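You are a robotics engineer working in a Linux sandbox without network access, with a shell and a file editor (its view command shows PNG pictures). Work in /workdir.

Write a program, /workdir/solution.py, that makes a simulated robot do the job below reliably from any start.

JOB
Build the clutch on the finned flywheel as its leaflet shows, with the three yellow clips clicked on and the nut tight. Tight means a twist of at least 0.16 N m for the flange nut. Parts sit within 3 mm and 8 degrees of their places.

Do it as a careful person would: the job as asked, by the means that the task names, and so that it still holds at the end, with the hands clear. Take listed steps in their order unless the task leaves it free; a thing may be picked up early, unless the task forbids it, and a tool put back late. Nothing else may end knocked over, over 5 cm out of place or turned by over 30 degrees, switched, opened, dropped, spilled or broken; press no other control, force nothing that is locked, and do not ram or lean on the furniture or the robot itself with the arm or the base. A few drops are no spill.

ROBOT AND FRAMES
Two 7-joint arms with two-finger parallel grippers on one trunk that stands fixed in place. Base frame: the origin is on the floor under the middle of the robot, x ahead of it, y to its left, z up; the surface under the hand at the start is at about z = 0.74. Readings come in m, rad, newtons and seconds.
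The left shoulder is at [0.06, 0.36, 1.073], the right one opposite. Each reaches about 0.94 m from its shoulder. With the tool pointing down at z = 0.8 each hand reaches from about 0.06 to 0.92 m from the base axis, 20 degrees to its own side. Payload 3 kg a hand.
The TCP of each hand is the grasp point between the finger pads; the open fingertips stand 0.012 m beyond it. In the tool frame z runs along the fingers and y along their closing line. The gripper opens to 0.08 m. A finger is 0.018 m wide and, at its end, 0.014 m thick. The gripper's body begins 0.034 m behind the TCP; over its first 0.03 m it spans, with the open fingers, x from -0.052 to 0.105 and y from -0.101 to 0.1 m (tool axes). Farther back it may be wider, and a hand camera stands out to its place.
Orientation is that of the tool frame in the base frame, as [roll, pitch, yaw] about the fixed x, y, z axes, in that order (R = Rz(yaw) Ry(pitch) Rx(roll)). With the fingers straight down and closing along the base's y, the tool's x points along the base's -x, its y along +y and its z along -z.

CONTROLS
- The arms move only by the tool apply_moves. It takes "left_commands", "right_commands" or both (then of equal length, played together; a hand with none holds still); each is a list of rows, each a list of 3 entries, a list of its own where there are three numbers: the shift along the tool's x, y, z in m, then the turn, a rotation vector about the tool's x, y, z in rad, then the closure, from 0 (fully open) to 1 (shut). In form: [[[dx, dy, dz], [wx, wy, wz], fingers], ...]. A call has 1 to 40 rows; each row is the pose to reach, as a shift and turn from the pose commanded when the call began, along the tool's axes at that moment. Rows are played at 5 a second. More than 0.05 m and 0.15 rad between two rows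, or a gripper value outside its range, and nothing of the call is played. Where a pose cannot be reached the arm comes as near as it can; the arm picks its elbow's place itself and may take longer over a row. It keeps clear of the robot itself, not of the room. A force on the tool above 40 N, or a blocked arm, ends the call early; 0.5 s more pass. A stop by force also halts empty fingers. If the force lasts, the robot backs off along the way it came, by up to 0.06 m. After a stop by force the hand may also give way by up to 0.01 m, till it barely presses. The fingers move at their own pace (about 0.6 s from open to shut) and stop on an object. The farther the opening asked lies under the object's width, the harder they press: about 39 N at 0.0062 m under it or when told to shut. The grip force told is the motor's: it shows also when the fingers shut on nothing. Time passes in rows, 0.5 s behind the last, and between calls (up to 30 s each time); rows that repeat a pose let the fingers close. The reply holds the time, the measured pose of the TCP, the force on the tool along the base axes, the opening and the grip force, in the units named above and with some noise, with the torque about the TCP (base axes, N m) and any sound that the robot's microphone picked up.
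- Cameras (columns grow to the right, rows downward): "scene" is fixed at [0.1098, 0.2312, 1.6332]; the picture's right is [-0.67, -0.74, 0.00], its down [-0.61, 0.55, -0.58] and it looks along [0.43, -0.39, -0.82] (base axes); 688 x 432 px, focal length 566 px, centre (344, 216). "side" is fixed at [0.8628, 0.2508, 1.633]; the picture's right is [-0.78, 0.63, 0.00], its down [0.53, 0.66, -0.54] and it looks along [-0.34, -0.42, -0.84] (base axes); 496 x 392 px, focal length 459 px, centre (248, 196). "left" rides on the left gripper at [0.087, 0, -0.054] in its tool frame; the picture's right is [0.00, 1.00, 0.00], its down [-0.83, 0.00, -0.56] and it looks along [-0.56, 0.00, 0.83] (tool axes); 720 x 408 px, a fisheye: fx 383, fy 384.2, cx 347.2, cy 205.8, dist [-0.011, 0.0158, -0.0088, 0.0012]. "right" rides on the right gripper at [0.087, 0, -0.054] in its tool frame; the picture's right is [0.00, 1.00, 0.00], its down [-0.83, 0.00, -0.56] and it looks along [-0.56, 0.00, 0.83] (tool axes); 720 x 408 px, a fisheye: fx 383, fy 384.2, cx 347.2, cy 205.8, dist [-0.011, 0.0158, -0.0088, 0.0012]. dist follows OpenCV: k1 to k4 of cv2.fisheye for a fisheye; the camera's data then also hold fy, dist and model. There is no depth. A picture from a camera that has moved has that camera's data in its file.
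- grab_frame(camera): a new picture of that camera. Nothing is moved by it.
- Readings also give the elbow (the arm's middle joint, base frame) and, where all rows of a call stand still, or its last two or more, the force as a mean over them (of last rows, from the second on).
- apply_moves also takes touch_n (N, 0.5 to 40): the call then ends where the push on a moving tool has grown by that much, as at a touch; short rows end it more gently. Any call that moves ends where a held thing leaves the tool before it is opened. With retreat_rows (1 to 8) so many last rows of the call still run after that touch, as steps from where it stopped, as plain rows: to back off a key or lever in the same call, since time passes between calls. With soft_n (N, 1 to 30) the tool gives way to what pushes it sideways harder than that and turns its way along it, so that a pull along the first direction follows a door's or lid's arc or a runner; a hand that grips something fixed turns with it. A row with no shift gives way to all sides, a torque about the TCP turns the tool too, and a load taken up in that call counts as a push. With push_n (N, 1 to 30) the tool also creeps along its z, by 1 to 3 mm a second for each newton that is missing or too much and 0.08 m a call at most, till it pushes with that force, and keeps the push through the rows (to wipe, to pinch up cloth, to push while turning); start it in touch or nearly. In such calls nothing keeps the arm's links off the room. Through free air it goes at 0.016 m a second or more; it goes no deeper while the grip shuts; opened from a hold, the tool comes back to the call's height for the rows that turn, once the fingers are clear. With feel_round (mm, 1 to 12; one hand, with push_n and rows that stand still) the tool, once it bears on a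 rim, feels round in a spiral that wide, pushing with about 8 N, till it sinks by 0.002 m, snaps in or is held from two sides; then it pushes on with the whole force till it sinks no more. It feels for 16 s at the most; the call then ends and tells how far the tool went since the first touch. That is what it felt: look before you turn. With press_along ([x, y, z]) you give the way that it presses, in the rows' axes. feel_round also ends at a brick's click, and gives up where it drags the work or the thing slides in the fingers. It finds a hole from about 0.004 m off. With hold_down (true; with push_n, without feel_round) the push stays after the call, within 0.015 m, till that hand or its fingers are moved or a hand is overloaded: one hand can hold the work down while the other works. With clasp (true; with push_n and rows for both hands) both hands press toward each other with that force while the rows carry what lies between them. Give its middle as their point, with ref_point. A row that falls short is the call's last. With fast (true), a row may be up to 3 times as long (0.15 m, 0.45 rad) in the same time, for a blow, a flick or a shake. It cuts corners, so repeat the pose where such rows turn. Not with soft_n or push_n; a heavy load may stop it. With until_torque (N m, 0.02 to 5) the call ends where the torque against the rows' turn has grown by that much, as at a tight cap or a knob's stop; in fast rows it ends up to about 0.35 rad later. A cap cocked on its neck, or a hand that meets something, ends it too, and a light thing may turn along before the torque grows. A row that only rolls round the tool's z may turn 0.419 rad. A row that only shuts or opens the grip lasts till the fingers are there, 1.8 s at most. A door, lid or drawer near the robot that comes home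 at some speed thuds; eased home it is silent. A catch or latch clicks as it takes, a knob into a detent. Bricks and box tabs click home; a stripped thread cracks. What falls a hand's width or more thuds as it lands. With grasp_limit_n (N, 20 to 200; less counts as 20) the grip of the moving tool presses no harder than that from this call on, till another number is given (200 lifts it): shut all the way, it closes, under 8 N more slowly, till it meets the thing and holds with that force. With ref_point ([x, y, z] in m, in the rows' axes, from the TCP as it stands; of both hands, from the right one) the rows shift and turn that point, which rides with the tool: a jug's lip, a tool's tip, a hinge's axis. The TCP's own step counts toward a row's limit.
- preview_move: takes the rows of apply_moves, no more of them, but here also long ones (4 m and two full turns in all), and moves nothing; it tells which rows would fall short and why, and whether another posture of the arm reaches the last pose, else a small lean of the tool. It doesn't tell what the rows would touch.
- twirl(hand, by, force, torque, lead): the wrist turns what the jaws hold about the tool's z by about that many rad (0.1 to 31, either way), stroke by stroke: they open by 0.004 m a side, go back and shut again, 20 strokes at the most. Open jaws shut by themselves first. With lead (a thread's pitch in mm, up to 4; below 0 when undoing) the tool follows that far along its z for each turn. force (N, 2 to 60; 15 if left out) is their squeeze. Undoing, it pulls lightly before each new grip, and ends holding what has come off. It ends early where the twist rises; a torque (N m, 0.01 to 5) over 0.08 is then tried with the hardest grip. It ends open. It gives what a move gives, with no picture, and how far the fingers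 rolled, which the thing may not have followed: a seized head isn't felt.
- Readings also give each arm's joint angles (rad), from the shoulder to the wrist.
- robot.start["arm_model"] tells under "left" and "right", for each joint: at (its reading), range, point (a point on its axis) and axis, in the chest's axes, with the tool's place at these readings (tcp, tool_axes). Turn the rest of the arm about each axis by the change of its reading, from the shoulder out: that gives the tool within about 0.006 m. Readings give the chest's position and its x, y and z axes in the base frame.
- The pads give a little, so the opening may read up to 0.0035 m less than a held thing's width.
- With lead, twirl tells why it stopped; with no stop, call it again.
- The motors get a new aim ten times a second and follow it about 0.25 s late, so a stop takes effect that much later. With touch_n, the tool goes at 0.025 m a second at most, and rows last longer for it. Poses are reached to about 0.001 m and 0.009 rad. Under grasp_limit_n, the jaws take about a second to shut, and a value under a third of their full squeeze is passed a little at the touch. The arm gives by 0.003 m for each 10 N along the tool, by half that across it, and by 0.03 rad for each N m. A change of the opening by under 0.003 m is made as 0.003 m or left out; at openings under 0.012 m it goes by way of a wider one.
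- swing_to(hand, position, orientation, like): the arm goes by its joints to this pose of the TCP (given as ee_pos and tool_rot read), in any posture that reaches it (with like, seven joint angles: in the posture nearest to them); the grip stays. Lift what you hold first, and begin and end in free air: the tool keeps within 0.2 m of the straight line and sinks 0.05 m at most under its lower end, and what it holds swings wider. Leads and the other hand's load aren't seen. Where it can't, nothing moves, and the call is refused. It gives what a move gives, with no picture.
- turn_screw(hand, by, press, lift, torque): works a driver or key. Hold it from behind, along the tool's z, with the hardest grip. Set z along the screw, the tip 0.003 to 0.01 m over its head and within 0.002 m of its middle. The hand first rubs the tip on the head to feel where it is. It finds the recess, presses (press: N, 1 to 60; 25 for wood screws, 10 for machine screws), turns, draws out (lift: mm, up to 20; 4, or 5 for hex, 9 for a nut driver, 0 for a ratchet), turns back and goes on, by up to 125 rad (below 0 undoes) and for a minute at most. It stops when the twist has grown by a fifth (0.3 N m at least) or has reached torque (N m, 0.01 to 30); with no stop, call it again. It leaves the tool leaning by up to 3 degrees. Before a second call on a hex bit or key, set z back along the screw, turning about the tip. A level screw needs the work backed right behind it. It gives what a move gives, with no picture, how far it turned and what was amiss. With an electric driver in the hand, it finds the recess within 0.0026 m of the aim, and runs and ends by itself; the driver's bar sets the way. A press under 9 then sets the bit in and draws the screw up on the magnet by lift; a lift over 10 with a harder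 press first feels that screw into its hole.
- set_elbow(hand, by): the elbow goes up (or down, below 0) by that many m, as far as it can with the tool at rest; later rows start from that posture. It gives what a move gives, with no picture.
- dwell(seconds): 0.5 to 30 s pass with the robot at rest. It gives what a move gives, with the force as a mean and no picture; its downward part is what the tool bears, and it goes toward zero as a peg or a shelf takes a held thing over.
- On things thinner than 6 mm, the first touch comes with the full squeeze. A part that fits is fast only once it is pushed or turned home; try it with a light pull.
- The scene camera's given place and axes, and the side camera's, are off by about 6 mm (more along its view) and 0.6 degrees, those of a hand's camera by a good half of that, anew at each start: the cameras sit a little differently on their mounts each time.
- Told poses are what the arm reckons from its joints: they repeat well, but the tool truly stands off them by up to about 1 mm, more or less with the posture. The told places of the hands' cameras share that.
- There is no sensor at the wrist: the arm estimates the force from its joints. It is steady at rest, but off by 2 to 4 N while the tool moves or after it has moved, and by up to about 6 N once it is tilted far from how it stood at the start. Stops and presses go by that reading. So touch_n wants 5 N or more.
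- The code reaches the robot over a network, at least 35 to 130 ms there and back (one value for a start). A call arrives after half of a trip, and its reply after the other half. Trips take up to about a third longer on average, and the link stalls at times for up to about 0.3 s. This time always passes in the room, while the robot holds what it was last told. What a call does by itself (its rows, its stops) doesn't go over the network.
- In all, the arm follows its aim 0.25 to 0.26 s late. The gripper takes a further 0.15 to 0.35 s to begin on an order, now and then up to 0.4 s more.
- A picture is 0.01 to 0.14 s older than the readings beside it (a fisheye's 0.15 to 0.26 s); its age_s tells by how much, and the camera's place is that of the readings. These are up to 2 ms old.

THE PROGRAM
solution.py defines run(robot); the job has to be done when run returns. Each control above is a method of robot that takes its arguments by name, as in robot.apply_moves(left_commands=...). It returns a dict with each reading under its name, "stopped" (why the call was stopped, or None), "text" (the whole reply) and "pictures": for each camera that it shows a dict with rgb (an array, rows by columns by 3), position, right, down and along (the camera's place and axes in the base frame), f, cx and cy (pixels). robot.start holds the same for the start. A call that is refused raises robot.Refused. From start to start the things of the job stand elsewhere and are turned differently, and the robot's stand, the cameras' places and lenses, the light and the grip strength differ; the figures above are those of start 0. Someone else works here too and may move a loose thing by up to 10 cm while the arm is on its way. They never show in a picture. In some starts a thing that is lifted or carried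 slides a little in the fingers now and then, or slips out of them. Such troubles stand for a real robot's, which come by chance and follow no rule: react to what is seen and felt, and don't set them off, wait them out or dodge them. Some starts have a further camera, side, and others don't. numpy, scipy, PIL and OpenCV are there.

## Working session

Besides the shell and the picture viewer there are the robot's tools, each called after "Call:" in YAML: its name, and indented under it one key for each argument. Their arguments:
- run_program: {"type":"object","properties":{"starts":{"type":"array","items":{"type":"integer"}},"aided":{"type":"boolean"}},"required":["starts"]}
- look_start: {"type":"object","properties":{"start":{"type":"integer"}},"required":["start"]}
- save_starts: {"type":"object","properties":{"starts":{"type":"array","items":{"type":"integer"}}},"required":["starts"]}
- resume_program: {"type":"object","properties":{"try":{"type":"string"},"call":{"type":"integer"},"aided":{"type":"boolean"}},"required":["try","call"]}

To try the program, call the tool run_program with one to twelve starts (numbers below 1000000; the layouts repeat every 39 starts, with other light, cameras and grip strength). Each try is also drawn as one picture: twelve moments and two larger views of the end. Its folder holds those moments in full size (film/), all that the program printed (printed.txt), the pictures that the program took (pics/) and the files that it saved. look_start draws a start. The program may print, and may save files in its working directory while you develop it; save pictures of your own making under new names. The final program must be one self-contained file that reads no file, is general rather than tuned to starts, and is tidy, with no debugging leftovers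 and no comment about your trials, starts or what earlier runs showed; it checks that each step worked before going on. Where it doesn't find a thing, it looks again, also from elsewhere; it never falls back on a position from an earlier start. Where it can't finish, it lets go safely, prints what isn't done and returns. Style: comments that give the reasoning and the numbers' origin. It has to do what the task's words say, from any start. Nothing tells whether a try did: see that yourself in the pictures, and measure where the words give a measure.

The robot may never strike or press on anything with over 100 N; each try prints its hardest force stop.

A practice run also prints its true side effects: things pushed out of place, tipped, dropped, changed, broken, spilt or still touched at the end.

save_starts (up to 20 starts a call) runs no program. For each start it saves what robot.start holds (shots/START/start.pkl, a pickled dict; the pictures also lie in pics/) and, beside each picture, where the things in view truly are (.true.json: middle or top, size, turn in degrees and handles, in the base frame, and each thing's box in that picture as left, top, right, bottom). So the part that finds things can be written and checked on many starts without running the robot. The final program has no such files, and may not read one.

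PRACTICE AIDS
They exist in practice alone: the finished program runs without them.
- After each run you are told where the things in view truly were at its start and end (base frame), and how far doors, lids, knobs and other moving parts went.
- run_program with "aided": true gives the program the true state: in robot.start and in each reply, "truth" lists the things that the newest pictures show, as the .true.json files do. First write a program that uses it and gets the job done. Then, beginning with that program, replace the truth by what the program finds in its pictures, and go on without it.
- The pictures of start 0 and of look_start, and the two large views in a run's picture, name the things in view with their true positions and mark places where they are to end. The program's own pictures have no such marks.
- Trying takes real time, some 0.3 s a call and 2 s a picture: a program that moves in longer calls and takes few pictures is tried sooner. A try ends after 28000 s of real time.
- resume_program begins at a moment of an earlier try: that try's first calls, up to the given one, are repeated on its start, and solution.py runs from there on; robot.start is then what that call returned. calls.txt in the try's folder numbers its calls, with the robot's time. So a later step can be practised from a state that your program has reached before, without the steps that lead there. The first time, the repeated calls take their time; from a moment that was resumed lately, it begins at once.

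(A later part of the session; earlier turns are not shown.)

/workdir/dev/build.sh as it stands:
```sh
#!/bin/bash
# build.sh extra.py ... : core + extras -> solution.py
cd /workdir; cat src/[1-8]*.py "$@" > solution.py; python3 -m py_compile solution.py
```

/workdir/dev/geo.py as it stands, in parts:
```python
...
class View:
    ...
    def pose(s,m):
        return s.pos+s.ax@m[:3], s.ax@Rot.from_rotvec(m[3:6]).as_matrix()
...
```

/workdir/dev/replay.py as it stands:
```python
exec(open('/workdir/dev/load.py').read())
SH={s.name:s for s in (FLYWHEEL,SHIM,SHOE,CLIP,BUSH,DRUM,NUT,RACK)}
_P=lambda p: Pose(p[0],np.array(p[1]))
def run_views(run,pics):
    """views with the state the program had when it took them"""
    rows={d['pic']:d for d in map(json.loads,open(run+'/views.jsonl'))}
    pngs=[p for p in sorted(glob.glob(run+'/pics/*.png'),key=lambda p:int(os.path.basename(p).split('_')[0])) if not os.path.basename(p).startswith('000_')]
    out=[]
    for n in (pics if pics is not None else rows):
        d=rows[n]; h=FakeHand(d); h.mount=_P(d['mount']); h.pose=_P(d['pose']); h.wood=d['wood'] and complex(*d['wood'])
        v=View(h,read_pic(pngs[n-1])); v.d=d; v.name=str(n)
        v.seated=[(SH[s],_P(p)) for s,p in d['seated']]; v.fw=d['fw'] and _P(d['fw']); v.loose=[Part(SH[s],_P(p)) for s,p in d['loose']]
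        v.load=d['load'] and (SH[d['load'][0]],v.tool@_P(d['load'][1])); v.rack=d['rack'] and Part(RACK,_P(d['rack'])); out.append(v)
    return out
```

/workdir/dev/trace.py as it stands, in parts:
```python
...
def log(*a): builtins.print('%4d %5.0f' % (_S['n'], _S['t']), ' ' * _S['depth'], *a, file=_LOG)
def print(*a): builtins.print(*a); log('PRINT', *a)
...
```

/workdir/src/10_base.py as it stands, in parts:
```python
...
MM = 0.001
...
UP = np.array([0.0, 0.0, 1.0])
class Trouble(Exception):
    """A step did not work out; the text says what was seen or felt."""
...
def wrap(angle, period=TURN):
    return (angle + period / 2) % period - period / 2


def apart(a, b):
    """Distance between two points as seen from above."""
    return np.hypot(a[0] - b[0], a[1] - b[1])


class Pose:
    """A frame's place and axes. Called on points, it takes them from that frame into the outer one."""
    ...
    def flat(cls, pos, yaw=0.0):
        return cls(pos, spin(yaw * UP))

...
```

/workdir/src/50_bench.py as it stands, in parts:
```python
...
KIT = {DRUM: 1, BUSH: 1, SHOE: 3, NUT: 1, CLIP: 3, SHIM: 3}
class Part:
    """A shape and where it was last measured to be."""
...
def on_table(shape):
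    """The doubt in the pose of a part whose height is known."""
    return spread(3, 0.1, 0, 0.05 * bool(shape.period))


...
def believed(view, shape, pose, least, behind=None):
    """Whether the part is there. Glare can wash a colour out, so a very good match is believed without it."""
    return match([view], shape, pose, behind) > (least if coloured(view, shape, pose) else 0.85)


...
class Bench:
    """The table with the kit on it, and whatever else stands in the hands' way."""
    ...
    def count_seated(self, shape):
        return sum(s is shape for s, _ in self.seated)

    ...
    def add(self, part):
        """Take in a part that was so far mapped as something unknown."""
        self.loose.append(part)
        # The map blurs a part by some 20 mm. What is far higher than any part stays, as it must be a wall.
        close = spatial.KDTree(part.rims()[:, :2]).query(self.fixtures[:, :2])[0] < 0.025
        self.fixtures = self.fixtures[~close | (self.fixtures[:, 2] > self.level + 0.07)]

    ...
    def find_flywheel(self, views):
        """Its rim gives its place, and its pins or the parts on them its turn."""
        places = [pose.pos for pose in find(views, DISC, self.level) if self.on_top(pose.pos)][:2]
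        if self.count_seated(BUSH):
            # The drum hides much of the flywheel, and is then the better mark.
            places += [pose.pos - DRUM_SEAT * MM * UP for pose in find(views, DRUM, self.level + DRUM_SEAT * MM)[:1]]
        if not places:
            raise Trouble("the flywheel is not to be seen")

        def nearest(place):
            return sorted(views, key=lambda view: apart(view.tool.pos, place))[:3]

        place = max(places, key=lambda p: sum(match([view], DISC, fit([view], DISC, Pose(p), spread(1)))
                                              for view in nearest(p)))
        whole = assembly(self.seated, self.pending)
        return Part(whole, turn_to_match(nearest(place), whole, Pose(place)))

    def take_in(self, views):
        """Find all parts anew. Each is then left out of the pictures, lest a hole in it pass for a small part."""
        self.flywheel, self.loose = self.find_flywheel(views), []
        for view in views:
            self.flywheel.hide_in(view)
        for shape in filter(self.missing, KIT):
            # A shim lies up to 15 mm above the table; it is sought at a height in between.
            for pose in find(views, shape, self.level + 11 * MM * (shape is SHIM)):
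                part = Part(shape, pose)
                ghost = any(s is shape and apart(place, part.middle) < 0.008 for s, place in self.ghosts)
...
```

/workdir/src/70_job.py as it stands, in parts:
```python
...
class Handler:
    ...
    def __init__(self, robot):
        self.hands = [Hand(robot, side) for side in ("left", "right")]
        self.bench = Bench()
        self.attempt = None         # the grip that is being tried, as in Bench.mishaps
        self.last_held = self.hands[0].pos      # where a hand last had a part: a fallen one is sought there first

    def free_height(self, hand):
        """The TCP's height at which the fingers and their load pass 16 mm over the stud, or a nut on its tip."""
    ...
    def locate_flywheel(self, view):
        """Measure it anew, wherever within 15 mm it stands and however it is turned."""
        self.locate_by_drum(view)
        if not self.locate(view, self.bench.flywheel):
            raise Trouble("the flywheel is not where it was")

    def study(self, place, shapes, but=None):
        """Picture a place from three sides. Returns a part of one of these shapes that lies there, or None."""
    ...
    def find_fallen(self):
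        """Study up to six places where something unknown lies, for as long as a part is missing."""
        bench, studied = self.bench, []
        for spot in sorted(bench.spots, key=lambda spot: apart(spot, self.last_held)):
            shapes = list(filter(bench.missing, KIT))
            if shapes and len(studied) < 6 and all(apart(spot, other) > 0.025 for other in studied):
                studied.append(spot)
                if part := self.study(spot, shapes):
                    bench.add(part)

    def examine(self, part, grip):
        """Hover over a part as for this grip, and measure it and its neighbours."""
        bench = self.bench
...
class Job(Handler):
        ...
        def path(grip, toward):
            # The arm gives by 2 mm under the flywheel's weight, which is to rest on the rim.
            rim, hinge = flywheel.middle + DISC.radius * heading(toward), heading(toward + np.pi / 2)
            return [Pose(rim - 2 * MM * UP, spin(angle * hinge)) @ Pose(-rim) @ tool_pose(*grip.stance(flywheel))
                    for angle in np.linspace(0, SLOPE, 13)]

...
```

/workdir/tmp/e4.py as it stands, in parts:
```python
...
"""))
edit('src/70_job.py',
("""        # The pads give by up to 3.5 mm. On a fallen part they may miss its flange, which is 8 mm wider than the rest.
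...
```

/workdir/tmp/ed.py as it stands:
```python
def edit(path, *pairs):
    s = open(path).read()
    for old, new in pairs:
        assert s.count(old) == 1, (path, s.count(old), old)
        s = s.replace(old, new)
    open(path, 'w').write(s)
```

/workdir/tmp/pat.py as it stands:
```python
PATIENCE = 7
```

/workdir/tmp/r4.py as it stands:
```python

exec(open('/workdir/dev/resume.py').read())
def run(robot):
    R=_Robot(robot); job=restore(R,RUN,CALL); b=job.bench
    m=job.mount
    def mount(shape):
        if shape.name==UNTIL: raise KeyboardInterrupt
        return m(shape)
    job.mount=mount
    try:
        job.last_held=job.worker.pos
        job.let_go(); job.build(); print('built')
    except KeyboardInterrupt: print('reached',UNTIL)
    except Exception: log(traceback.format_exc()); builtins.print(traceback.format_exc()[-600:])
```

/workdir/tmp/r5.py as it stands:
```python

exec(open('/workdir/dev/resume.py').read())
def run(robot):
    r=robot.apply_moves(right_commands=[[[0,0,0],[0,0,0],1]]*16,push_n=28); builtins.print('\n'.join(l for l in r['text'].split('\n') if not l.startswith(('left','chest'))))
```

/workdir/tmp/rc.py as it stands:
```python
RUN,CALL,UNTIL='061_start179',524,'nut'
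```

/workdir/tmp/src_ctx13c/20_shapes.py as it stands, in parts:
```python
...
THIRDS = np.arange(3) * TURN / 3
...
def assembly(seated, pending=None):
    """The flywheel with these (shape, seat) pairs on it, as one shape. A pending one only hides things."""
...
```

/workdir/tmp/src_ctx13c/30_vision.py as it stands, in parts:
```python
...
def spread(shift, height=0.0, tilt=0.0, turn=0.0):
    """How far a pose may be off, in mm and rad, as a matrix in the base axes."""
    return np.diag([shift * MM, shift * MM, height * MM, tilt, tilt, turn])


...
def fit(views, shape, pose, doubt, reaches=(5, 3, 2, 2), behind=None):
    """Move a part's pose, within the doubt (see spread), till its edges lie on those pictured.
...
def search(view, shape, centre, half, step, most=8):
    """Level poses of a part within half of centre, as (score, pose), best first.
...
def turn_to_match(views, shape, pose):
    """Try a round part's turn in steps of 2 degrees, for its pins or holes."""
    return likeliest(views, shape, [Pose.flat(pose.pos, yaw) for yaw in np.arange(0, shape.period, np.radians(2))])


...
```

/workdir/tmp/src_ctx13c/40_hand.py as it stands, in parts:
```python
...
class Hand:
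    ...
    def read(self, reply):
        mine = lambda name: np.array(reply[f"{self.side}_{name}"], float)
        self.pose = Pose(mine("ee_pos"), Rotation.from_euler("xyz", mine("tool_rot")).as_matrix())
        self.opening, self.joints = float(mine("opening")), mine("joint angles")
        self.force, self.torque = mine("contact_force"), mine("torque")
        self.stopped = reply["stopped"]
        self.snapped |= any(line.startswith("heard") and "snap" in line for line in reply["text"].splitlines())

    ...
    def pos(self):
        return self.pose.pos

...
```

Call:
resume_program:
  try: "061_start179"
  call: 524

```text
start 179: the program ran to its end; ended at 1077 s after 322 calls; force stops 0; side effects: none; picture: runs/063_start179/film.png
truly, at the start (base frame, m): finned flywheel middle [0.551, -0.202, 0.776], turned -174.0 degrees; copper shim middle [0.645, 0.036, 0.756], turned -90.0 degrees; clutch shoe middle [0.845, 0.094, 0.746], turned -155.0 degrees; copper shim middle [0.645, -0.01, 0.756], turned -90.0 degrees; clutch shoe middle [0.532, -0.013, 0.746], turned 28.0 degrees; copper shim middle [0.645, -0.056, 0.756], turned -90.0 degrees; clutch shoe middle [0.537, -0.087, 0.746], turned -62.0 degrees; bronze bush middle [0.714, -0.422, 0.756], turned 167.0 degrees; clutch drum middle [0.687, -0.239, 0.76], turned 150.0 degrees; pivot clip middle [0.726, -0.357, 0.744], turned -153.0 degrees; pivot clip middle [0.708, -0.093, 0.744], turned 100.0 degrees; pivot clip middle [0.708, -0.136, 0.744], turned 106.0 degrees; flange nut middle [0.646, -0.117, 0.747], turned -32.0 degrees; valve cap middle [0.645, 0.231, 0.751], turned -90.0 degrees
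truly, at the end (base frame, m): finned flywheel middle [0.468, -0.199, 0.776], turned -165.0 degrees; copper shim middle [0.474, -0.224, 0.761], turned 9.0 degrees; clutch shoe middle [0.446, -0.208, 0.768], turned 163.0 degrees; copper shim middle [0.486, -0.181, 0.761], turned -47.0 degrees; clutch shoe middle [0.471, -0.176, 0.768], turned 43.0 degrees; copper shim middle [0.443, -0.193, 0.761], turned -106.0 degrees; clutch shoe middle [0.485, -0.213, 0.768], turned -74.0 degrees; bronze bush middle [0.468, -0.2, 0.786], turned 146.0 degrees; clutch drum middle [0.468, -0.2, 0.782], turned 134.0 degrees; pivot clip middle [0.486, -0.181, 0.778], turned -65.0 degrees; pivot clip middle [0.443, -0.193, 0.778], turned 99.0 degrees; pivot clip middle [0.474, -0.224, 0.778], turned 89.0 degrees; flange nut middle [0.646, -0.117, 0.747], turned -32.0 degrees; valve cap middle [0.645, 0.375, 0.751], turned -90.0 degrees; valve cap middle [0.645, 0.303, 0.751], turned -90.0 degrees; valve cap middle [0.645, 0.231, 0.751], turned -90.0 degrees
Setback 1: a drum was not to be seen on the table.
reached nut
```

```bash
cd /workdir && grep -v "route ->\|look ->\| \. [lr] " runs/063_start179/log.txt | head -70 | cut -c1-200
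```

```text
   2   623  prepare 
   2   623   survey {}
  42   664    map_out -> None
  42   664   survey -> fw [ 551.2 -201.2   -0.1] y36.0 t0.00; nut [ 645. -117.]
  42   664   survey {'again': True}
 121   746    map_out -> None
 121   746   survey -> fw [ 551.5 -200.7   -0.1] y36.0 t0.00; nut [ 646. -116.]
 121   746   look_at_shims -> [645.5  -9.1  -0.1] y90.1 t0.00
 121   746   find_fallen spots [[637.0, -214.0], [646.0, 231.0], [282.0, -92.0], [733.0, 272.0], [646.0, 302.0], [814.0, 273.0], [288.0, 150.0], [1055.0, 108.0], [876.0, 311.0], [646.0, 374.0], [710.0
 121   746    study ['drum'] [291.1 400.5]
 132   772       any_way drum [291.1 400.5] [301.7 418.1  40.3] y59.1 t2.16 merit 0.15 m0.15
 132   772    study -> None
 132   772    study ['drum'] [287.5 150. ]
 142   788       any_way drum [287.5 150. ] [303.  155.2  46.6] y75.8 t1.73 merit 0.39 m0.39
 142   788    study -> None
 142   788    study ['drum'] [646.2 374.4]
 158   820       any_way drum [644.5 374.3] [642.2 385.8  44.3] y-130.3 t1.52 merit 0.00 m0.18
 158   820       any_way drum [644.4 311.7] [622.7 310.3  39.7] y-143.7 t1.80 merit 0.00 m0.21
 158   820    study -> None
 158   820    study ['drum'] [645.6 302.4]
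 169   845       any_way drum [644.6 302.3] [629.7 276.3  38.8] y-110.7 t1.99 merit 0.00 m0.12
 169   845       any_way drum [645.1 364.3] [635.3 366.6  46.8] y-52.2 t1.44 merit 0.00 m0.27
 169   845    study -> None
 169   845    study ['drum'] [645.5 231.1]
 179   869       any_way drum [644.7 230.6] [623.5 217.4  29.5] y-112.5 t2.04 merit 0.00 m0.09
 179   869       any_way drum [644.2 292.7] [632.6 297.2  38.9] y-80.5 t1.67 merit 0.00 m0.16
 179   869    study -> None
 179   869    study ['drum'] [709.8 420.5]
 189   898       any_way drum [729.6 368.2] [718.2 367.4  41. ] y-135.6 t1.70 merit 0.00 m0.27
 189   898       any_way drum [650.4 375.6] [621.5 358.6  51.9] y-139.4 t1.73 merit 0.00 m0.14
 189   898       any_way drum [709.8 420.5] [691.3 436.4  46.9] y-82.0 t1.70 merit 0.30 m0.30
 189   898    study -> None
 189   898   examine flywheel [ 551.5 -200.7   -0.1] y36.0 t0.00 right yaw 0.37 lean 0.00 feel 0
 193   915     locate -> False drum [ 551.5 -200.7   21.9] y66.0 t0.00 m0.29 
 193   915    locate_by_drum -> None
 193   915    locate -> True flywheel [ 552.  -201.4    0. ] y36.0 t0.00 m0.72 
 193   915   fetch flywheel
 193   915    take flywheel [ 552.  -201.4    0. ] y36.0 t0.00 right yaw 0.37 lean 0.00 feel 0
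 202   925       refit flywheel [ 0.1 -0.  -0.2] m0.78
 203   927    put_down flywheel
 204   930     carry -> True
 211   938    locate -> False drum [ 470.  -200.    21.9] y74.6 t0.00 m0.31 
 211   938   locate_by_drum -> None
 211   938   locate -> True flywheel [ 470.3 -200.    -0.1] y44.7 t0.00 m0.77 
 220   952  prepare -> right fw [ 470.4 -199.9    0.1] y44.5 t0.00 m0.69 mount [-3.3  2.6  2.6]
 220   952  mount ======== drum
 220   952   make_sure drum
 223   954     measure_flywheel -> [ 469.9 -199.6   -0.2] y44.4 t0.00 m0.66
 223   954    find_on_seat -> drum None m0.22 None
 226   957     measure_flywheel -> [ 470.2 -199.5   -0.3] y44.7 t0.00 m0.70
 226   957    find_on_seat -> drum None m0.22 None
 226   957   tip_flywheel 
 226   957    take flywheel [ 470.2 -199.5   -0.3] y44.7 t0.00 right yaw 0.78 lean 0.00 feel 0
 236   970       refit flywheel [ 0.2 -0.1 -0.2] m0.74
 242   984  PRINT Setback 1: a drum was not to be seen on the table.
 242   984  prepare 
 242   984   survey {}
 282  1028    map_out -> None
 282  1028   survey -> fw [ 468.3 -199.     0.1] y44.0 t0.00; drum [ 635. -217.]; nut [ 646. -118.]
 282  1028   look_at_shims -> [645.5  -9.1  -0.1] y90.1 t0.00
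 282  1028   find_fallen spots [[862.0, -372.0], [646.0, 231.0], [282.0, -94.0], [735.0, 275.0], [646.0, 303.0], [819.0, 278.0], [646.0, 376.0], [705.0, 420.0]]
 286  1037    locate -> False drum [ 468.3 -199.    22.1] y74.0 t0.00 m0.25 
 286  1037   locate_by_drum -> None
 286  1037   locate -> True flywheel [ 468.  -198.8    0.2] y44.0 t0.00 m0.60 
 286  1037  prepare -> right fw [ 468.  -198.8    0.2] y44.0 t0.00 m0.60 mount [-3.3  2.6  2.6]
 286  1037  mount ======== drum
 286  1037   examine drum [ 635.  -217.     0.1] y23.1 t0.00 right yaw 0.14 lean 0.00 feel 1
 289  1040    locate -> True drum [ 635.2 -216.1    0.2] y22.8 t0.00 m0.97 
 289  1040   take drum [ 635.2 -216.1    0.2] y22.8 t0.00 right yaw 0.14 lean 0.00 feel 1
 299  1051      refit drum [-0.2  0.1  0. ] m0.92
```

```bash
cd /workdir && cat > tmp/e6.py <<'EOF'
import sys; sys.path.insert(0,'tmp')
from ed import edit
edit('src/70_job.py',
("""        bench, studied = self.bench, []
        for spot in sorted(bench.spots, key=lambda spot: apart(spot, self.last_held)):
""","""        def rank(spot):
            return sum(apart(spot, other) < 0.025 for other in self.sought_in_vain), apart(spot, self.last_held)

        bench, studied = self.bench, []
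        for spot in sorted(bench.spots, key=rank):
"""),
("""                    bench.add(part)
""","""                    bench.add(part)
                else:
                    self.sought_in_vain.append(spot)
"""),
("""is sought there first
""","""is sought there first
        self.sought_in_vain = []    # and at these places last
"""))
edit('tmp/r4.py',("job.last_held=job.worker.pos","job.last_held=min(job.hands,key=lambda h:h.pos[2]).pos"))
EOF
python3 tmp/e6.py; dev/build.sh dev/trace.py tmp/pat.py tmp/rc.py tmp/r4.py
```

```text
(no output)
```

Call:
resume_program:
  try: "061_start179"
  call: 524

```text
start 179: the program ran to its end; ended at 881 s after 204 calls; force stops 0; side effects: none; picture: runs/064_start179/film.png
truly, at the start (base frame, m): finned flywheel middle [0.551, -0.202, 0.776], turned -174.0 degrees; copper shim middle [0.645, 0.036, 0.756], turned -90.0 degrees; clutch shoe middle [0.845, 0.094, 0.746], turned -155.0 degrees; copper shim middle [0.645, -0.01, 0.756], turned -90.0 degrees; clutch shoe middle [0.532, -0.013, 0.746], turned 28.0 degrees; copper shim middle [0.645, -0.056, 0.756], turned -90.0 degrees; clutch shoe middle [0.537, -0.087, 0.746], turned -62.0 degrees; bronze bush middle [0.714, -0.422, 0.756], turned 167.0 degrees; clutch drum middle [0.687, -0.239, 0.76], turned 150.0 degrees; pivot clip middle [0.726, -0.357, 0.744], turned -153.0 degrees; pivot clip middle [0.708, -0.093, 0.744], turned 100.0 degrees; pivot clip middle [0.708, -0.136, 0.744], turned 106.0 degrees; flange nut middle [0.646, -0.117, 0.747], turned -32.0 degrees; valve cap middle [0.645, 0.231, 0.751], turned -90.0 degrees
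truly, at the end (base frame, m): finned flywheel middle [0.551, -0.202, 0.776], turned -174.0 degrees; clutch shoe middle [0.529, -0.207, 0.768], turned 157.0 degrees; clutch shoe middle [0.558, -0.18, 0.768], turned 36.0 degrees; clutch shoe middle [0.566, -0.218, 0.768], turned -82.0 degrees; bronze bush middle [0.552, -0.202, 0.786], turned 137.0 degrees; clutch drum middle [0.552, -0.202, 0.782], turned -174.0 degrees; pivot clip middle [0.528, -0.191, 0.778], turned 90.0 degrees; pivot clip middle [0.554, -0.227, 0.778], turned 80.0 degrees; flange nut middle [0.646, -0.117, 0.747], turned -32.0 degrees; clutch leaflet middle [0.96, -0.179, 0.873], turned -86.0 degrees; valve cap middle [0.645, 0.375, 0.751], turned -90.0 degrees; valve cap middle [0.645, 0.303, 0.751], turned -90.0 degrees; valve cap middle [0.645, 0.231, 0.751], turned -90.0 degrees
reached nut
```

```bash
cd /workdir && grep -v "route ->\|look ->\|swing" runs/064_start179/log.txt | awk '/====/{f=1} f' | head -50 | cut -c1-200;  echo "RUN,CALL,UNTIL='061_start173',87,'clip'" > tmp/rc.py; cat dev/resume.py; dev/build.sh dev/trace.py tmp/pat.py tmp/rc.py tmp/r4.py
```

```text
 147   794  mount ======== drum
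 147   794   examine drum [ 626.1 -214.9   11.2] y136.3 t0.28 right yaw -0.17 lean -0.15 feel 0
 147   794    study ['drum'] [ 626.1 -214.9]
 148   795     . r [ 536.6 -201.6  100.2] o80.0 g0 F [2.2, 0.2, 0.9] Tz 0.06 e-308  
 157   810       any_way drum [ 636.5 -214.9] [ 626.1 -214.8   11.2] y77.4 t0.27 merit 0.86 m0.86
 157   810       any_way drum [ 626.1 -214.9] [ 626.1 -214.8   11.2] y-102.7 t0.27 merit 0.86 m0.86
 157   810    study -> drum [ 626.1 -214.8   11.2] y77.4 t0.27 ax [ 0.27 -0.05  0.96] 
 157   810   fetch drum
 157   810    take drum [ 626.1 -214.8   11.2] y77.4 t0.27 right yaw -0.17 lean -0.15 feel 0
 158   824     . r [ 626.3 -214.9  109.9] o44.0 g0 F [2.0, 0.2, 0.5] Tz 0.07 e-313  
 160   828     . r [ 640.7 -217.3   80.1] o44.0 g0 F [0.8, -0.1, 2.0] Tz 0.22 e-305  
 163   830     . r [ 639.5 -217.5   72.1] o44.0 g0 F [1.0, -0.8, 0.3] Tz -0.03 e-303  
 164   830     . r [ 638.9 -216.6   72.5] o44.0 g0 F [1.0, -2.1, 0.2] Tz -0.01 e-304  
 165   831     . r [ 639.  -216.7   72.4] o44.0 g0 F [2.0, -2.0, 0.0] Tz -0.05 e-302  
 166   833     . r [ 636.2 -216.9   49.8] o44.0 g0 F [1.0, -0.6, 1.4] Tz 0.1 e-302 {'touch_n': 8} 
 167   834     . r [ 636.3 -216.9   49.7] o33.5 g34 F [1.0, -0.7, 1.5] Tz 0.1 e-302  
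 169   836       refit drum [ 0.1 -0.  -0. ] m0.92
 170   837     . r [ 638.  -217.2   64.4] o33.5 g34 F [0.9, -0.3, -1.6] Tz -0.07 e-303  
 170   837    put_down drum
 171   838      . r [ 637.9 -217.   103.2] o33.5 g34 F [0.7, 0.7, -2.6] Tz 0.02 e-305  
 172   842      . r [442.6  -9.   53.1] o33.4 g34 F [1.2, -1.5, -0.6] Tz 0.08 e-235  
 172   842     carry -> True
 173   844     . r [442.4  -7.8  42.9] o33.4 g34 F [1.6, 0.0, 1.0] Tz 0.08 e-230 {'touch_n': 6} 
 174   845     . r [442.4  -7.9  42.9] o44.4 g0 F [1.8, -0.2, 1.9] Tz 0.05 e-230  
 175   846     . r [440.   -9.8 100.5] o44.4 g0 F [0.6, -0.9, 0.4] Tz -0.03 e-256  
 175   846  mount ======== drum
 175   846   examine drum [440.  -10.    0.2] y117.0 t0.00 right yaw 0.47 lean 0.00 feel 1
 178   849    locate -> True drum [442.3  -6.5   0.3] y114.1 t0.00 m0.96 
 178   849   take drum [442.3  -6.5   0.3] y114.1 t0.00 right yaw 0.42 lean 0.00 feel 1
 179   850    . r [439.9 -10.  100.5] o44.4 g0 F [1.0, 0.7, 0.7] Tz 0.01 e-242  
 180   851    . r [442.5  -7.1  66.1] o44.4 g0 F [1.5, -0.3, 1.2] Tz 0.07 e-224  
 183   853    . r [442.4  -6.6  58.7] o44.4 g0 F [-1.1, -0.8, 0.4] Tz 0.1 e-220  
 184   854    . r [442.2  -5.9  38.5] o44.4 g0 F [1.8, -0.8, 1.1] Tz 0.14 e-210 {'touch_n': 8} 
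 185   856    . r [442.2  -7.1  36.5] o44.3 g0 F [2.5, 0.3, 1.9] Tz -0.02 e-211 {'touch_n': 5} ['stopped in row 8 (right hand): the force on the tool changed by as much as was asked; the commanded pos
 186   858    . r [442.2  -7.1  36.5] o33.7 g34 F [2.2, 0.6, 1.5] Tz 0.02 e-211  
 188   859      refit drum [-0.1  0.   0. ] m0.94
 189   861    . r [442.2  -6.9  51.1] o33.7 g34 F [0.8, 2.0, -3.0] Tz -0.16 e-217  
 190   862    . r [ 501.4 -112.5  113.3] o33.7 g33 F [0.9, -0.5, -1.0] Tz -0.08 e-284  
 190   862   carry -> True
 192   864     refit drum [ 0. -0.  0.] m0.92
 192   864   load drum [-0.3  0.  36.2] shift [ 0. -0.  0.] tilt 0.01 m0.92 
 193   866   . r [ 551.6 -202.   113.6] o33.7 g34 F [-0.2, 1.0, -1.9] Tz 0.0 e-307  
 193   866   line_up 
 195   867      refit drum [ 0. -0.  0.] m0.90
 195   867    load drum [-0.3  0.  36.2] shift [ 0. -0.  0.] tilt 0.00 m0.90 
 195   867    measure_flywheel -> [ 551.9 -201.4    0.4] y35.8 t0.00 m0.92
 195   867   line_up -> goal [ 551.6 -201.6   58.6] off [-0.  -0.1 55.1]
 196   871    . r [ 552.4 -201.6   74.2] o33.7 g34 F [0.4, -1.6, 0.2] Tz 0.01 e-299 {'touch_n': 6} ['stopped in row 15 (right hand): the force on the tool changed by as much as was asked; the commande
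 196   871   lower -> 15.6
 197   874   . r [ 552.6 -201.5   58.9] o33.7 g34 F [-6.8, -3.6, 25.8] Tz 0.12 e-295 {'push_n': 28} 


# ---- restoring the job's state in a resumed try (set RUN, CALL before) ----
import pickle, glob, os
class _Start:
    def __init__(s, r, start): s.r = r; s.start = start
    def __getattr__(s, k): return getattr(s.r, k)
def restore(robot, run, call):
    SH = {s.name: s for s in (FLYWHEEL, SHIM, SHOE, CLIP, BUSH, DRUM, NUT, RACK)}; P = lambda p: Pose(p[0], np.array(p[1]))
    job = Job(_Start(robot, pickle.load(open('/workdir/shots/0/start.pkl', 'rb'))))
    rows = [json.loads(l) for l in open('/workdir/runs/%s/views.jsonl' % run)]
    before = [d for d in rows if d['call'] <= call]; d = next((d for d in rows if d['call'] > call), rows[-1])
    rep = robot.dwell(seconds=0.5); b = job.bench
    for h in job.hands:
        h.read(rep); h.take_attitude(); h.closure = float(np.clip(1 - h.opening / WIDE, 0, 1))
        m = [e for e in before + [d] if e['side'] == h.side][-1]; h.mount, h.told_mount = P(m['mount']), P(m['told'])
        w = [e['wood'] for e in rows if e['side'] == h.side and e['wood']]; h.wood = complex(*w[0]) if w else None
    b.level = d['level']; b.seated = [(SH[s], P(p)) for s, p in d['seated']]; b.flywheel = Part(assembly(b.seated), P(d['fw']))
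    b.loose = [Part(SH[s], P(p)) for s, p in d['loose']]; b.rack = d['rack'] and Part(RACK, P(d['rack']))
    f = '/workdir/runs/%s/map.npz' % run
    if os.path.exists(f): z = np.load(f); b.fixtures, b.bare = z['fixtures'], z['bare']
    job.worker = job.hands[d['side'] == 'right']; job.calibrated = [job.worker]
    return job
```

```bash
cd /workdir && ls -d tmp/src_*; grep -n 'whole = Shape' -A3 tmp/src_*/20_shapes.py src/20_shapes.py | cut -c1-200; grep -n "\.period" src/*.py | cut -c1-170
```

```text
tmp/src_ctx10a
tmp/src_ctx11a
tmp/src_ctx12a
tmp/src_ctx12b
tmp/src_ctx13a
tmp/src_ctx13b
tmp/src_ctx13c
tmp/src_ctx7
tmp/src_ctx8a
tmp/src_ctx9a
tmp/src_ctx9b
tmp/src_ctx10a/20_shapes.py:210:    whole = Shape("flywheel", [DISC.face], sides, np.vstack(solids) / MM, DISC.skin, GREY, TURN / 3)
tmp/src_ctx10a/20_shapes.py-211-    whole.middle, whole.radius = DISC.middle, DISC.radius
tmp/src_ctx10a/20_shapes.py-212-    return whole
--
tmp/src_ctx11a/20_shapes.py:220:    whole = Shape("flywheel", [DISC.face], sides, np.vstack(solids) / MM, DISC.skin, GREY, TURN / 3)
tmp/src_ctx11a/20_shapes.py-221-    whole.middle, whole.radius = DISC.middle, DISC.radius
tmp/src_ctx11a/20_shapes.py-222-    return whole
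--
tmp/src_ctx12a/20_shapes.py:220:    whole = Shape("flywheel", [DISC.face], sides, np.vstack(solids) / MM, DISC.skin, GREY, TURN / 3)
tmp/src_ctx12a/20_shapes.py-221-    whole.middle, whole.radius = DISC.middle, DISC.radius
tmp/src_ctx12a/20_shapes.py-222-    return whole
--
tmp/src_ctx12b/20_shapes.py:220:    whole = Shape("flywheel", [DISC.face], sides, np.vstack(solids) / MM, DISC.skin, GREY, TURN / 3)
tmp/src_ctx12b/20_shapes.py-221-    whole.middle, whole.radius = DISC.middle, DISC.radius
tmp/src_ctx12b/20_shapes.py-222-    return whole
--
tmp/src_ctx13a/20_shapes.py:220:    whole = Shape("flywheel", [DISC.face], sides, np.vstack(solids) / MM, DISC.skin, GREY, TURN / 3)
tmp/src_ctx13a/20_shapes.py-221-    whole.middle, whole.radius = DISC.middle, DISC.radius
tmp/src_ctx13a/20_shapes.py-222-    return whole
--
tmp/src_ctx13b/20_shapes.py:220:    whole = Shape("flywheel", [DISC.face], sides, np.vstack(solids) / MM, DISC.skin, GREY, TURN / 3)
tmp/src_ctx13b/20_shapes.py-221-    whole.middle, whole.radius = DISC.middle, DISC.radius
tmp/src_ctx13b/20_shapes.py-222-    return whole
--
tmp/src_ctx13c/20_shapes.py:220:    whole = Shape("flywheel", [DISC.face], sides, np.vstack(solids) / MM, DISC.skin, GREY, TURN / 3)
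tmp/src_ctx13c/20_shapes.py-221-    whole.middle, whole.radius = DISC.middle, DISC.radius
tmp/src_ctx13c/20_shapes.py-222-    return whole
--
tmp/src_ctx7/20_shapes.py:208:    whole = Shape("flywheel", [DISC.face], sides, np.vstack(solids) / MM, DISC.skin, GREY, TURN / 3)
tmp/src_ctx7/20_shapes.py-209-    whole.middle, whole.radius = DISC.middle, DISC.radius
tmp/src_ctx7/20_shapes.py-210-    return whole
--
tmp/src_ctx8a/20_shapes.py:208:    whole = Shape("flywheel", [DISC.face], sides, np.vstack(solids) / MM, DISC.skin, GREY, TURN / 3)
tmp/src_ctx8a/20_shapes.py-209-    whole.middle, whole.radius = DISC.middle, DISC.radius
tmp/src_ctx8a/20_shapes.py-210-    return whole
--
tmp/src_ctx9a/20_shapes.py:209:    whole = Shape("flywheel", [DISC.face], sides, np.vstack(solids) / MM, DISC.skin, GREY, TURN / 3)
tmp/src_ctx9a/20_shapes.py-210-    whole.middle, whole.radius = DISC.middle, DISC.radius
tmp/src_ctx9a/20_shapes.py-211-    return whole
--
tmp/src_ctx9b/20_shapes.py:210:    whole = Shape("flywheel", [DISC.face], sides, np.vstack(solids) / MM, DISC.skin, GREY, TURN / 3)
tmp/src_ctx9b/20_shapes.py-211-    whole.middle, whole.radius = DISC.middle, DISC.radius
tmp/src_ctx9b/20_shapes.py-212-    return whole
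--
src/20_shapes.py:220:    whole = Shape("flywheel", [DISC.face], sides, np.vstack(solids) / MM, DISC.skin, GREY, TURN / 3)
src/20_shapes.py-221-    whole.middle, whole.radius = DISC.middle, DISC.radius
src/20_shapes.py-222-    return whole
src/20_shapes.py:89:        self.name, self.face, self.sides, self.period = name, np.vstack(face), sides, period
src/30_vision.py:225:    turns = max(1, int(shape.period * shape.radius / (2.5 * step)))
src/30_vision.py:227:    for yaw in np.arange(turns) * shape.period / turns:
src/30_vision.py:243:    return likeliest(views, shape, [Pose.flat(pose.pos, yaw) for yaw in np.arange(0, shape.period, np.radians(2))])
src/50_bench.py:26:        return self.pose.yaw if self.shape.period and not self.fallen else 0.0
src/50_bench.py:43:    return spread(3, 0.1, 0, 0.05 * bool(shape.period))
src/50_bench.py:120:        for yaw in np.arange(24 if shape.period or 0 < tilt < np.pi else 1) * TURN / 24:
src/50_bench.py:135:        pose = Pose.flat(foot, pose.yaw * bool(shape.period)) @ Pose(-shape.middle)
src/60_plan.py:234:        tries = [(0, ahead + wrap(target.yaw + grip.turn - ahead, DRUM.period))]
src/70_job.py:188:            if shape.period:
src/70_job.py:189:                starts.append(Pose.flat(pose.pos, part.yaw + wrap(pose.yaw - part.yaw, shape.period)))
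src/70_job.py:351:        doubt = spread(0, 0, 0.02, 0.03 * bool(shape.period))
src/70_job.py:374:                turned = (tool_pose(pos, yaw, lean) @ load.held).yaw if shape.period else 0.0
src/70_job.py:740:            poses.append(fit([view], shape, pose, spread(0.3, 2, 0.02, 0.05 * bool(shape.period)), behind=behind))
src/70_job.py:870:        return bool(before and after and twist > TIGHT and wrap(before.yaw - after.yaw, DRUM.period) > 0.09)
```

```bash
cd /workdir && cat > tmp/e7.py <<'EOF'
import sys; sys.path.insert(0,'tmp')
from ed import edit
edit('src/50_bench.py',
("""        whole = assembly(self.seated, self.pending)
        return Part(whole, turn_to_match(nearest(place), whole, Pose(place)))
""","""        whole = assembly(self.seated, self.pending)
        return Part(whole, self.choose_third(nearest(place), turn_to_match(nearest(place), whole, Pose(place))))

    def choose_third(self, views, pose):
        \"\"\"The flywheel's thirds look alike. Parts that only some of them bear tell them apart, else its last turn.\"\"\"
        def merit(pose):
            seen = [believed(view, shape, fit([view], shape, pose @ seat, spread(1.5, turn=0.05)), 0.5)
                    for shape, seat in self.seated if self.count_seated(shape) < KIT[shape] for view in views]
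            return sum(seen), -abs(wrap(pose.yaw - (self.flywheel or pose).yaw))

        return max((Pose.flat(pose.pos, pose.yaw + third) for third in THIRDS), key=merit)
"""))
edit('src/70_job.py',
("""            raise Trouble("the flywheel is not where it was")
""","""            raise Trouble("the flywheel is not where it was")
        self.bench.flywheel.pose = self.bench.choose_third([view], pose)
"""))
EOF
grep -n "def locate(self" -A36 src/70_job.py
```

```text
184:    def locate(self, view, part, least=0.5):
185-        """Measure an upright part that should be within 15 mm of where it was seen last. False if it is not there."""
186-        shape, starts = part.shape, [part.pose]
187-        for _, pose in search(view, shape, part.middle, 0.015, max(0.4 * MM, shape.radius / 70), 2):
188-            if shape.period:
189-                starts.append(Pose.flat(pose.pos, part.yaw + wrap(pose.yaw - part.yaw, shape.period)))
190-            else:
191-                starts.append(Pose(pose.pos, part.pose.axes))
192-        if part is self.bench.flywheel:
193-            starts += [turn_to_match([view], shape, start) for start in starts]
194-        pose = likeliest([view], shape, [fit([view], shape, start, on_table(shape)) for start in starts])
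195-        if not believed(view, shape, pose, least):
196-            return False
197-        part.pose = stand_clip([view], pose.pos) if shape is CLIP else pose
198-        return True
199-
200-    def locate_by_drum(self, view):
201-        """The drum hides much of the flywheel, and is then the better mark. Returns it, or None if it is not seen."""
202-        flywheel, seat = self.bench.flywheel, dict(self.bench.seated).get(DRUM, SEATS[DRUM][0])
203-        drum = Part(DRUM, flywheel.pose @ seat)
204-        if self.bench.count_seated(BUSH) and self.locate(view, drum):
205-            turn = (drum.yaw - seat.yaw) if self.bench.count_seated(DRUM) else flywheel.yaw
206-            flywheel.pose = Pose.flat(np.append(drum.middle[:2], flywheel.middle[2]), turn)
207-            return drum
208-
209-    def locate_flywheel(self, view):
210-        """Measure it anew, wherever within 15 mm it stands and however it is turned."""
211-        self.locate_by_drum(view)
212-        if not self.locate(view, self.bench.flywheel):
213-            raise Trouble("the flywheel is not where it was")
214-
215-    def study(self, place, shapes, but=None):
216-        """Picture a place from three sides. Returns a part of one of these shapes that lies there, or None."""
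217-        bench, place = self.bench, np.append(place[:2], self.bench.level)
218-        hand = max(self.hands, key=lambda h: len(viewpoints(bench, h, place)) - apart(h.shoulder, place))
219-        stances = viewpoints(bench, hand, place)
220-        if not stances:
```

```bash
cd /workdir && python3 - <<'EOF'
s=open('tmp/e7.py').read()
s=s[:s.index("edit('src/70_job.py'")]+'''edit('src/70_job.py',
("""for start in starts])
        if not believed(view, shape, pose, least):
""","""for start in starts])
        if part is self.bench.flywheel:
            pose = fit([view], shape, self.bench.choose_third([view], pose), on_table(shape))
        if not believed(view, shape, pose, least):
"""))
'''
exec(s)
EOF
cat > tmp/h7.py <<'EOF'
exec(open('/workdir/dev/replay.py').read())
import re
for f in sorted(glob.glob('runs/0[56]*/log.txt')):
    if not glob.glob(os.path.dirname(f)+'/pics/1*.png'): continue
    pics=[]; seen=set()
    for l in open(f):
        if ' survey {' in l: pics=[]
        m=re.search(r'look -> pic (\d+)',l)
        if m: pics.append(int(m.group(1)))
        m=re.search(r'(survey -> fw|locate -> True flywheel) \[ *([-\d.]+) +([-\d.]+) +([-\d.]+) *\] y([-\d.]+)',l)
        if m:
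            close='locate' in l
            last=run_views(os.path.dirname(f),pics[-1:])[0]; b=Bench(); b.seated=last.seated; key=(len(b.seated),close)
            if len(b.seated)%3==0 or len(b.seated)>9 or key in seen: continue
            seen.add(key)
            pose=Pose.flat(np.array([float(m.group(i)) for i in (2,3,4)])*MM+0.74*UP,np.radians(float(m.group(5))))
            vs=[last] if close else sorted(run_views(os.path.dirname(f),pics),key=lambda v:apart(v.tool.pos,pose.pos))[:3]
            sc=[]
            for t in THIRDS:
                p=Pose.flat(pose.pos,pose.yaw+t)
                sc.append(int(sum(believed(v,sh,fit([v],sh,p@seat,spread(1.5,turn=0.05)),0.5) for sh,seat in b.seated if b.count_seated(sh)<3 for v in vs)))
            print(f[5:17],len(b.seated),'close' if close else 'survey',sc,'prev yaw %.0f now %s'%(np.degrees(last.fw.yaw),m.group(5)))
EOF
python3 tmp/h7.py
```

```text
056_start114 5 survey [4, 2, 2] prev yaw 36 now 36.0
056_start114 5 close [2, 1, 1] prev yaw 36 now 36.3
056_start117 4 survey [1, 0, 0] prev yaw 110 now 108.0
056_start117 4 close [1, 0, 0] prev yaw 108 now 109.8
056_start133 1 survey [2, 0, 0] prev yaw 49 now 48.0
056_start133 1 close [1, 0, 0] prev yaw 50 now 48.2
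056_start153 5 survey [4, 2, 2] prev yaw 36 now 36.0
056_start153 5 close [2, 1, 1] prev yaw 36 now 36.0
056_start155 5 survey [3, 1, 2] prev yaw 53 now 48.0
056_start155 5 close [2, 1, 1] prev yaw 48 now 53.1
058_start157 4 survey [2, 0, 0] prev yaw 116 now 116.0
058_start157 4 close [1, 0, 0] prev yaw 116 now 115.4
058_start160 4 survey [2, 0, 0] prev yaw 61 now 64.0
058_start160 4 close [1, 0, 0] prev yaw 64 now 60.8
058_start169 8 survey [4, 2, 2] prev yaw 75 now 74.0
058_start169 8 close [2, 1, 1] prev yaw 74 now 74.6
061_start170 8 survey [4, 2, 2] prev yaw 113 now 114.0
061_start170 8 close [2, 1, 1] prev yaw 114 now 113.6
061_start173 2 survey [1, 1, 0] prev yaw 95 now 92.0
061_start173 2 close [2, 1, 1] prev yaw 94 now 95.0
061_start175 8 survey [5, 2, 3] prev yaw 90 now 90.0
061_start175 8 close [2, 1, 1] prev yaw 90 now 89.9
061_start178 4 survey [2, 0, 0] prev yaw 104 now 106.0
061_start178 4 close [1, 0, 0] prev yaw 106 now 104.9
061_start179 5 survey [5, 2, 3] prev yaw 36 now 36.0
061_start179 5 close [2, 1, 1] prev yaw 36 now 35.7
061_start180 4 survey [3, 0, 0] prev yaw 100 now 100.0
061_start180 4 close [1, 0, 0] prev yaw 100 now 100.5
061_start181 7 survey [2, 0, 0] prev yaw 76 now 76.0
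061_start181 7 close [1, 0, 0] prev yaw 76 now 76.0
```

```bash
cd /workdir && sed 's/job.let_go(); job.build()/b.note(pending=(SHIM,SEATS[SHIM][1])); job.let_go(); job.build()/' tmp/r4.py > tmp/r5.py; echo "RUN,CALL,UNTIL='061_start173',87,'shoe'" > tmp/rc.py; dev/build.sh dev/trace.py tmp/pat.py tmp/rc.py tmp/r5.py
```

```text
(no output)
```

Call:
resume_program:
  try: "061_start173"
  call: 87

```text
start 173: the program ran to its end; ended at 292 s after 139 calls; force stops 0; side effects: none; picture: runs/065_start173/film.png
truly, at the start (base frame, m): finned flywheel middle [0.58, -0.146, 0.776], turned 5.0 degrees; copper shim middle [0.645, 0.086, 0.756], turned -90.0 degrees; clutch shoe middle [0.589, -0.034, 0.746], turned 123.0 degrees; copper shim middle [0.645, 0.04, 0.756], turned -90.0 degrees; clutch shoe middle [0.515, 0.017, 0.746], turned 61.0 degrees; copper shim middle [0.645, -0.006, 0.756], turned -90.0 degrees; clutch shoe middle [0.733, -0.187, 0.746], turned -138.0 degrees; bronze bush middle [0.751, 0.097, 0.756], turned -15.0 degrees; clutch drum middle [0.761, -0.396, 0.76], turned 13.0 degrees; pivot clip middle [0.691, -0.01, 0.744], turned -150.0 degrees; pivot clip middle [0.564, -0.37, 0.744], turned 22.0 degrees; pivot clip middle [0.598, -0.306, 0.744], turned -141.0 degrees; flange nut middle [0.642, -0.332, 0.747], turned 59.0 degrees; valve cap middle [0.645, 0.281, 0.751], turned -90.0 degrees; valve cap middle [0.645, 0.353, 0.751], turned -90.0 degrees; inlet strainer middle [0.73, 0.32, 0.766], turned -90.0 degrees
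truly, at the end (base frame, m): finned flywheel middle [0.58, -0.146, 0.776], turned 5.0 degrees; copper shim middle [0.578, -0.12, 0.761], turned -157.0 degrees; clutch shoe middle [0.589, -0.034, 0.746], turned 123.0 degrees; copper shim middle [0.604, -0.156, 0.761], turned -115.0 degrees; clutch shoe middle [0.515, 0.017, 0.746], turned 61.0 degrees; copper shim middle [0.56, -0.161, 0.761], turned -63.0 degrees; clutch shoe middle [0.733, -0.187, 0.746], turned -138.0 degrees; bronze bush middle [0.751, 0.097, 0.756], turned -15.0 degrees; clutch drum middle [0.761, -0.396, 0.76], turned 13.0 degrees; pivot clip middle [0.691, -0.01, 0.744], turned -150.0 degrees; pivot clip middle [0.564, -0.37, 0.744], turned 22.0 degrees; pivot clip middle [0.598, -0.306, 0.744], turned -141.0 degrees; flange nut middle [0.642, -0.332, 0.747], turned 59.0 degrees; clutch leaflet middle [0.974, -0.12, 0.873], turned -90.0 degrees; valve cap middle [0.645, 0.353, 0.751], turned -90.0 degrees; valve cap middle [0.645, 0.425, 0.751], turned -90.0 degrees
reached shoe
```

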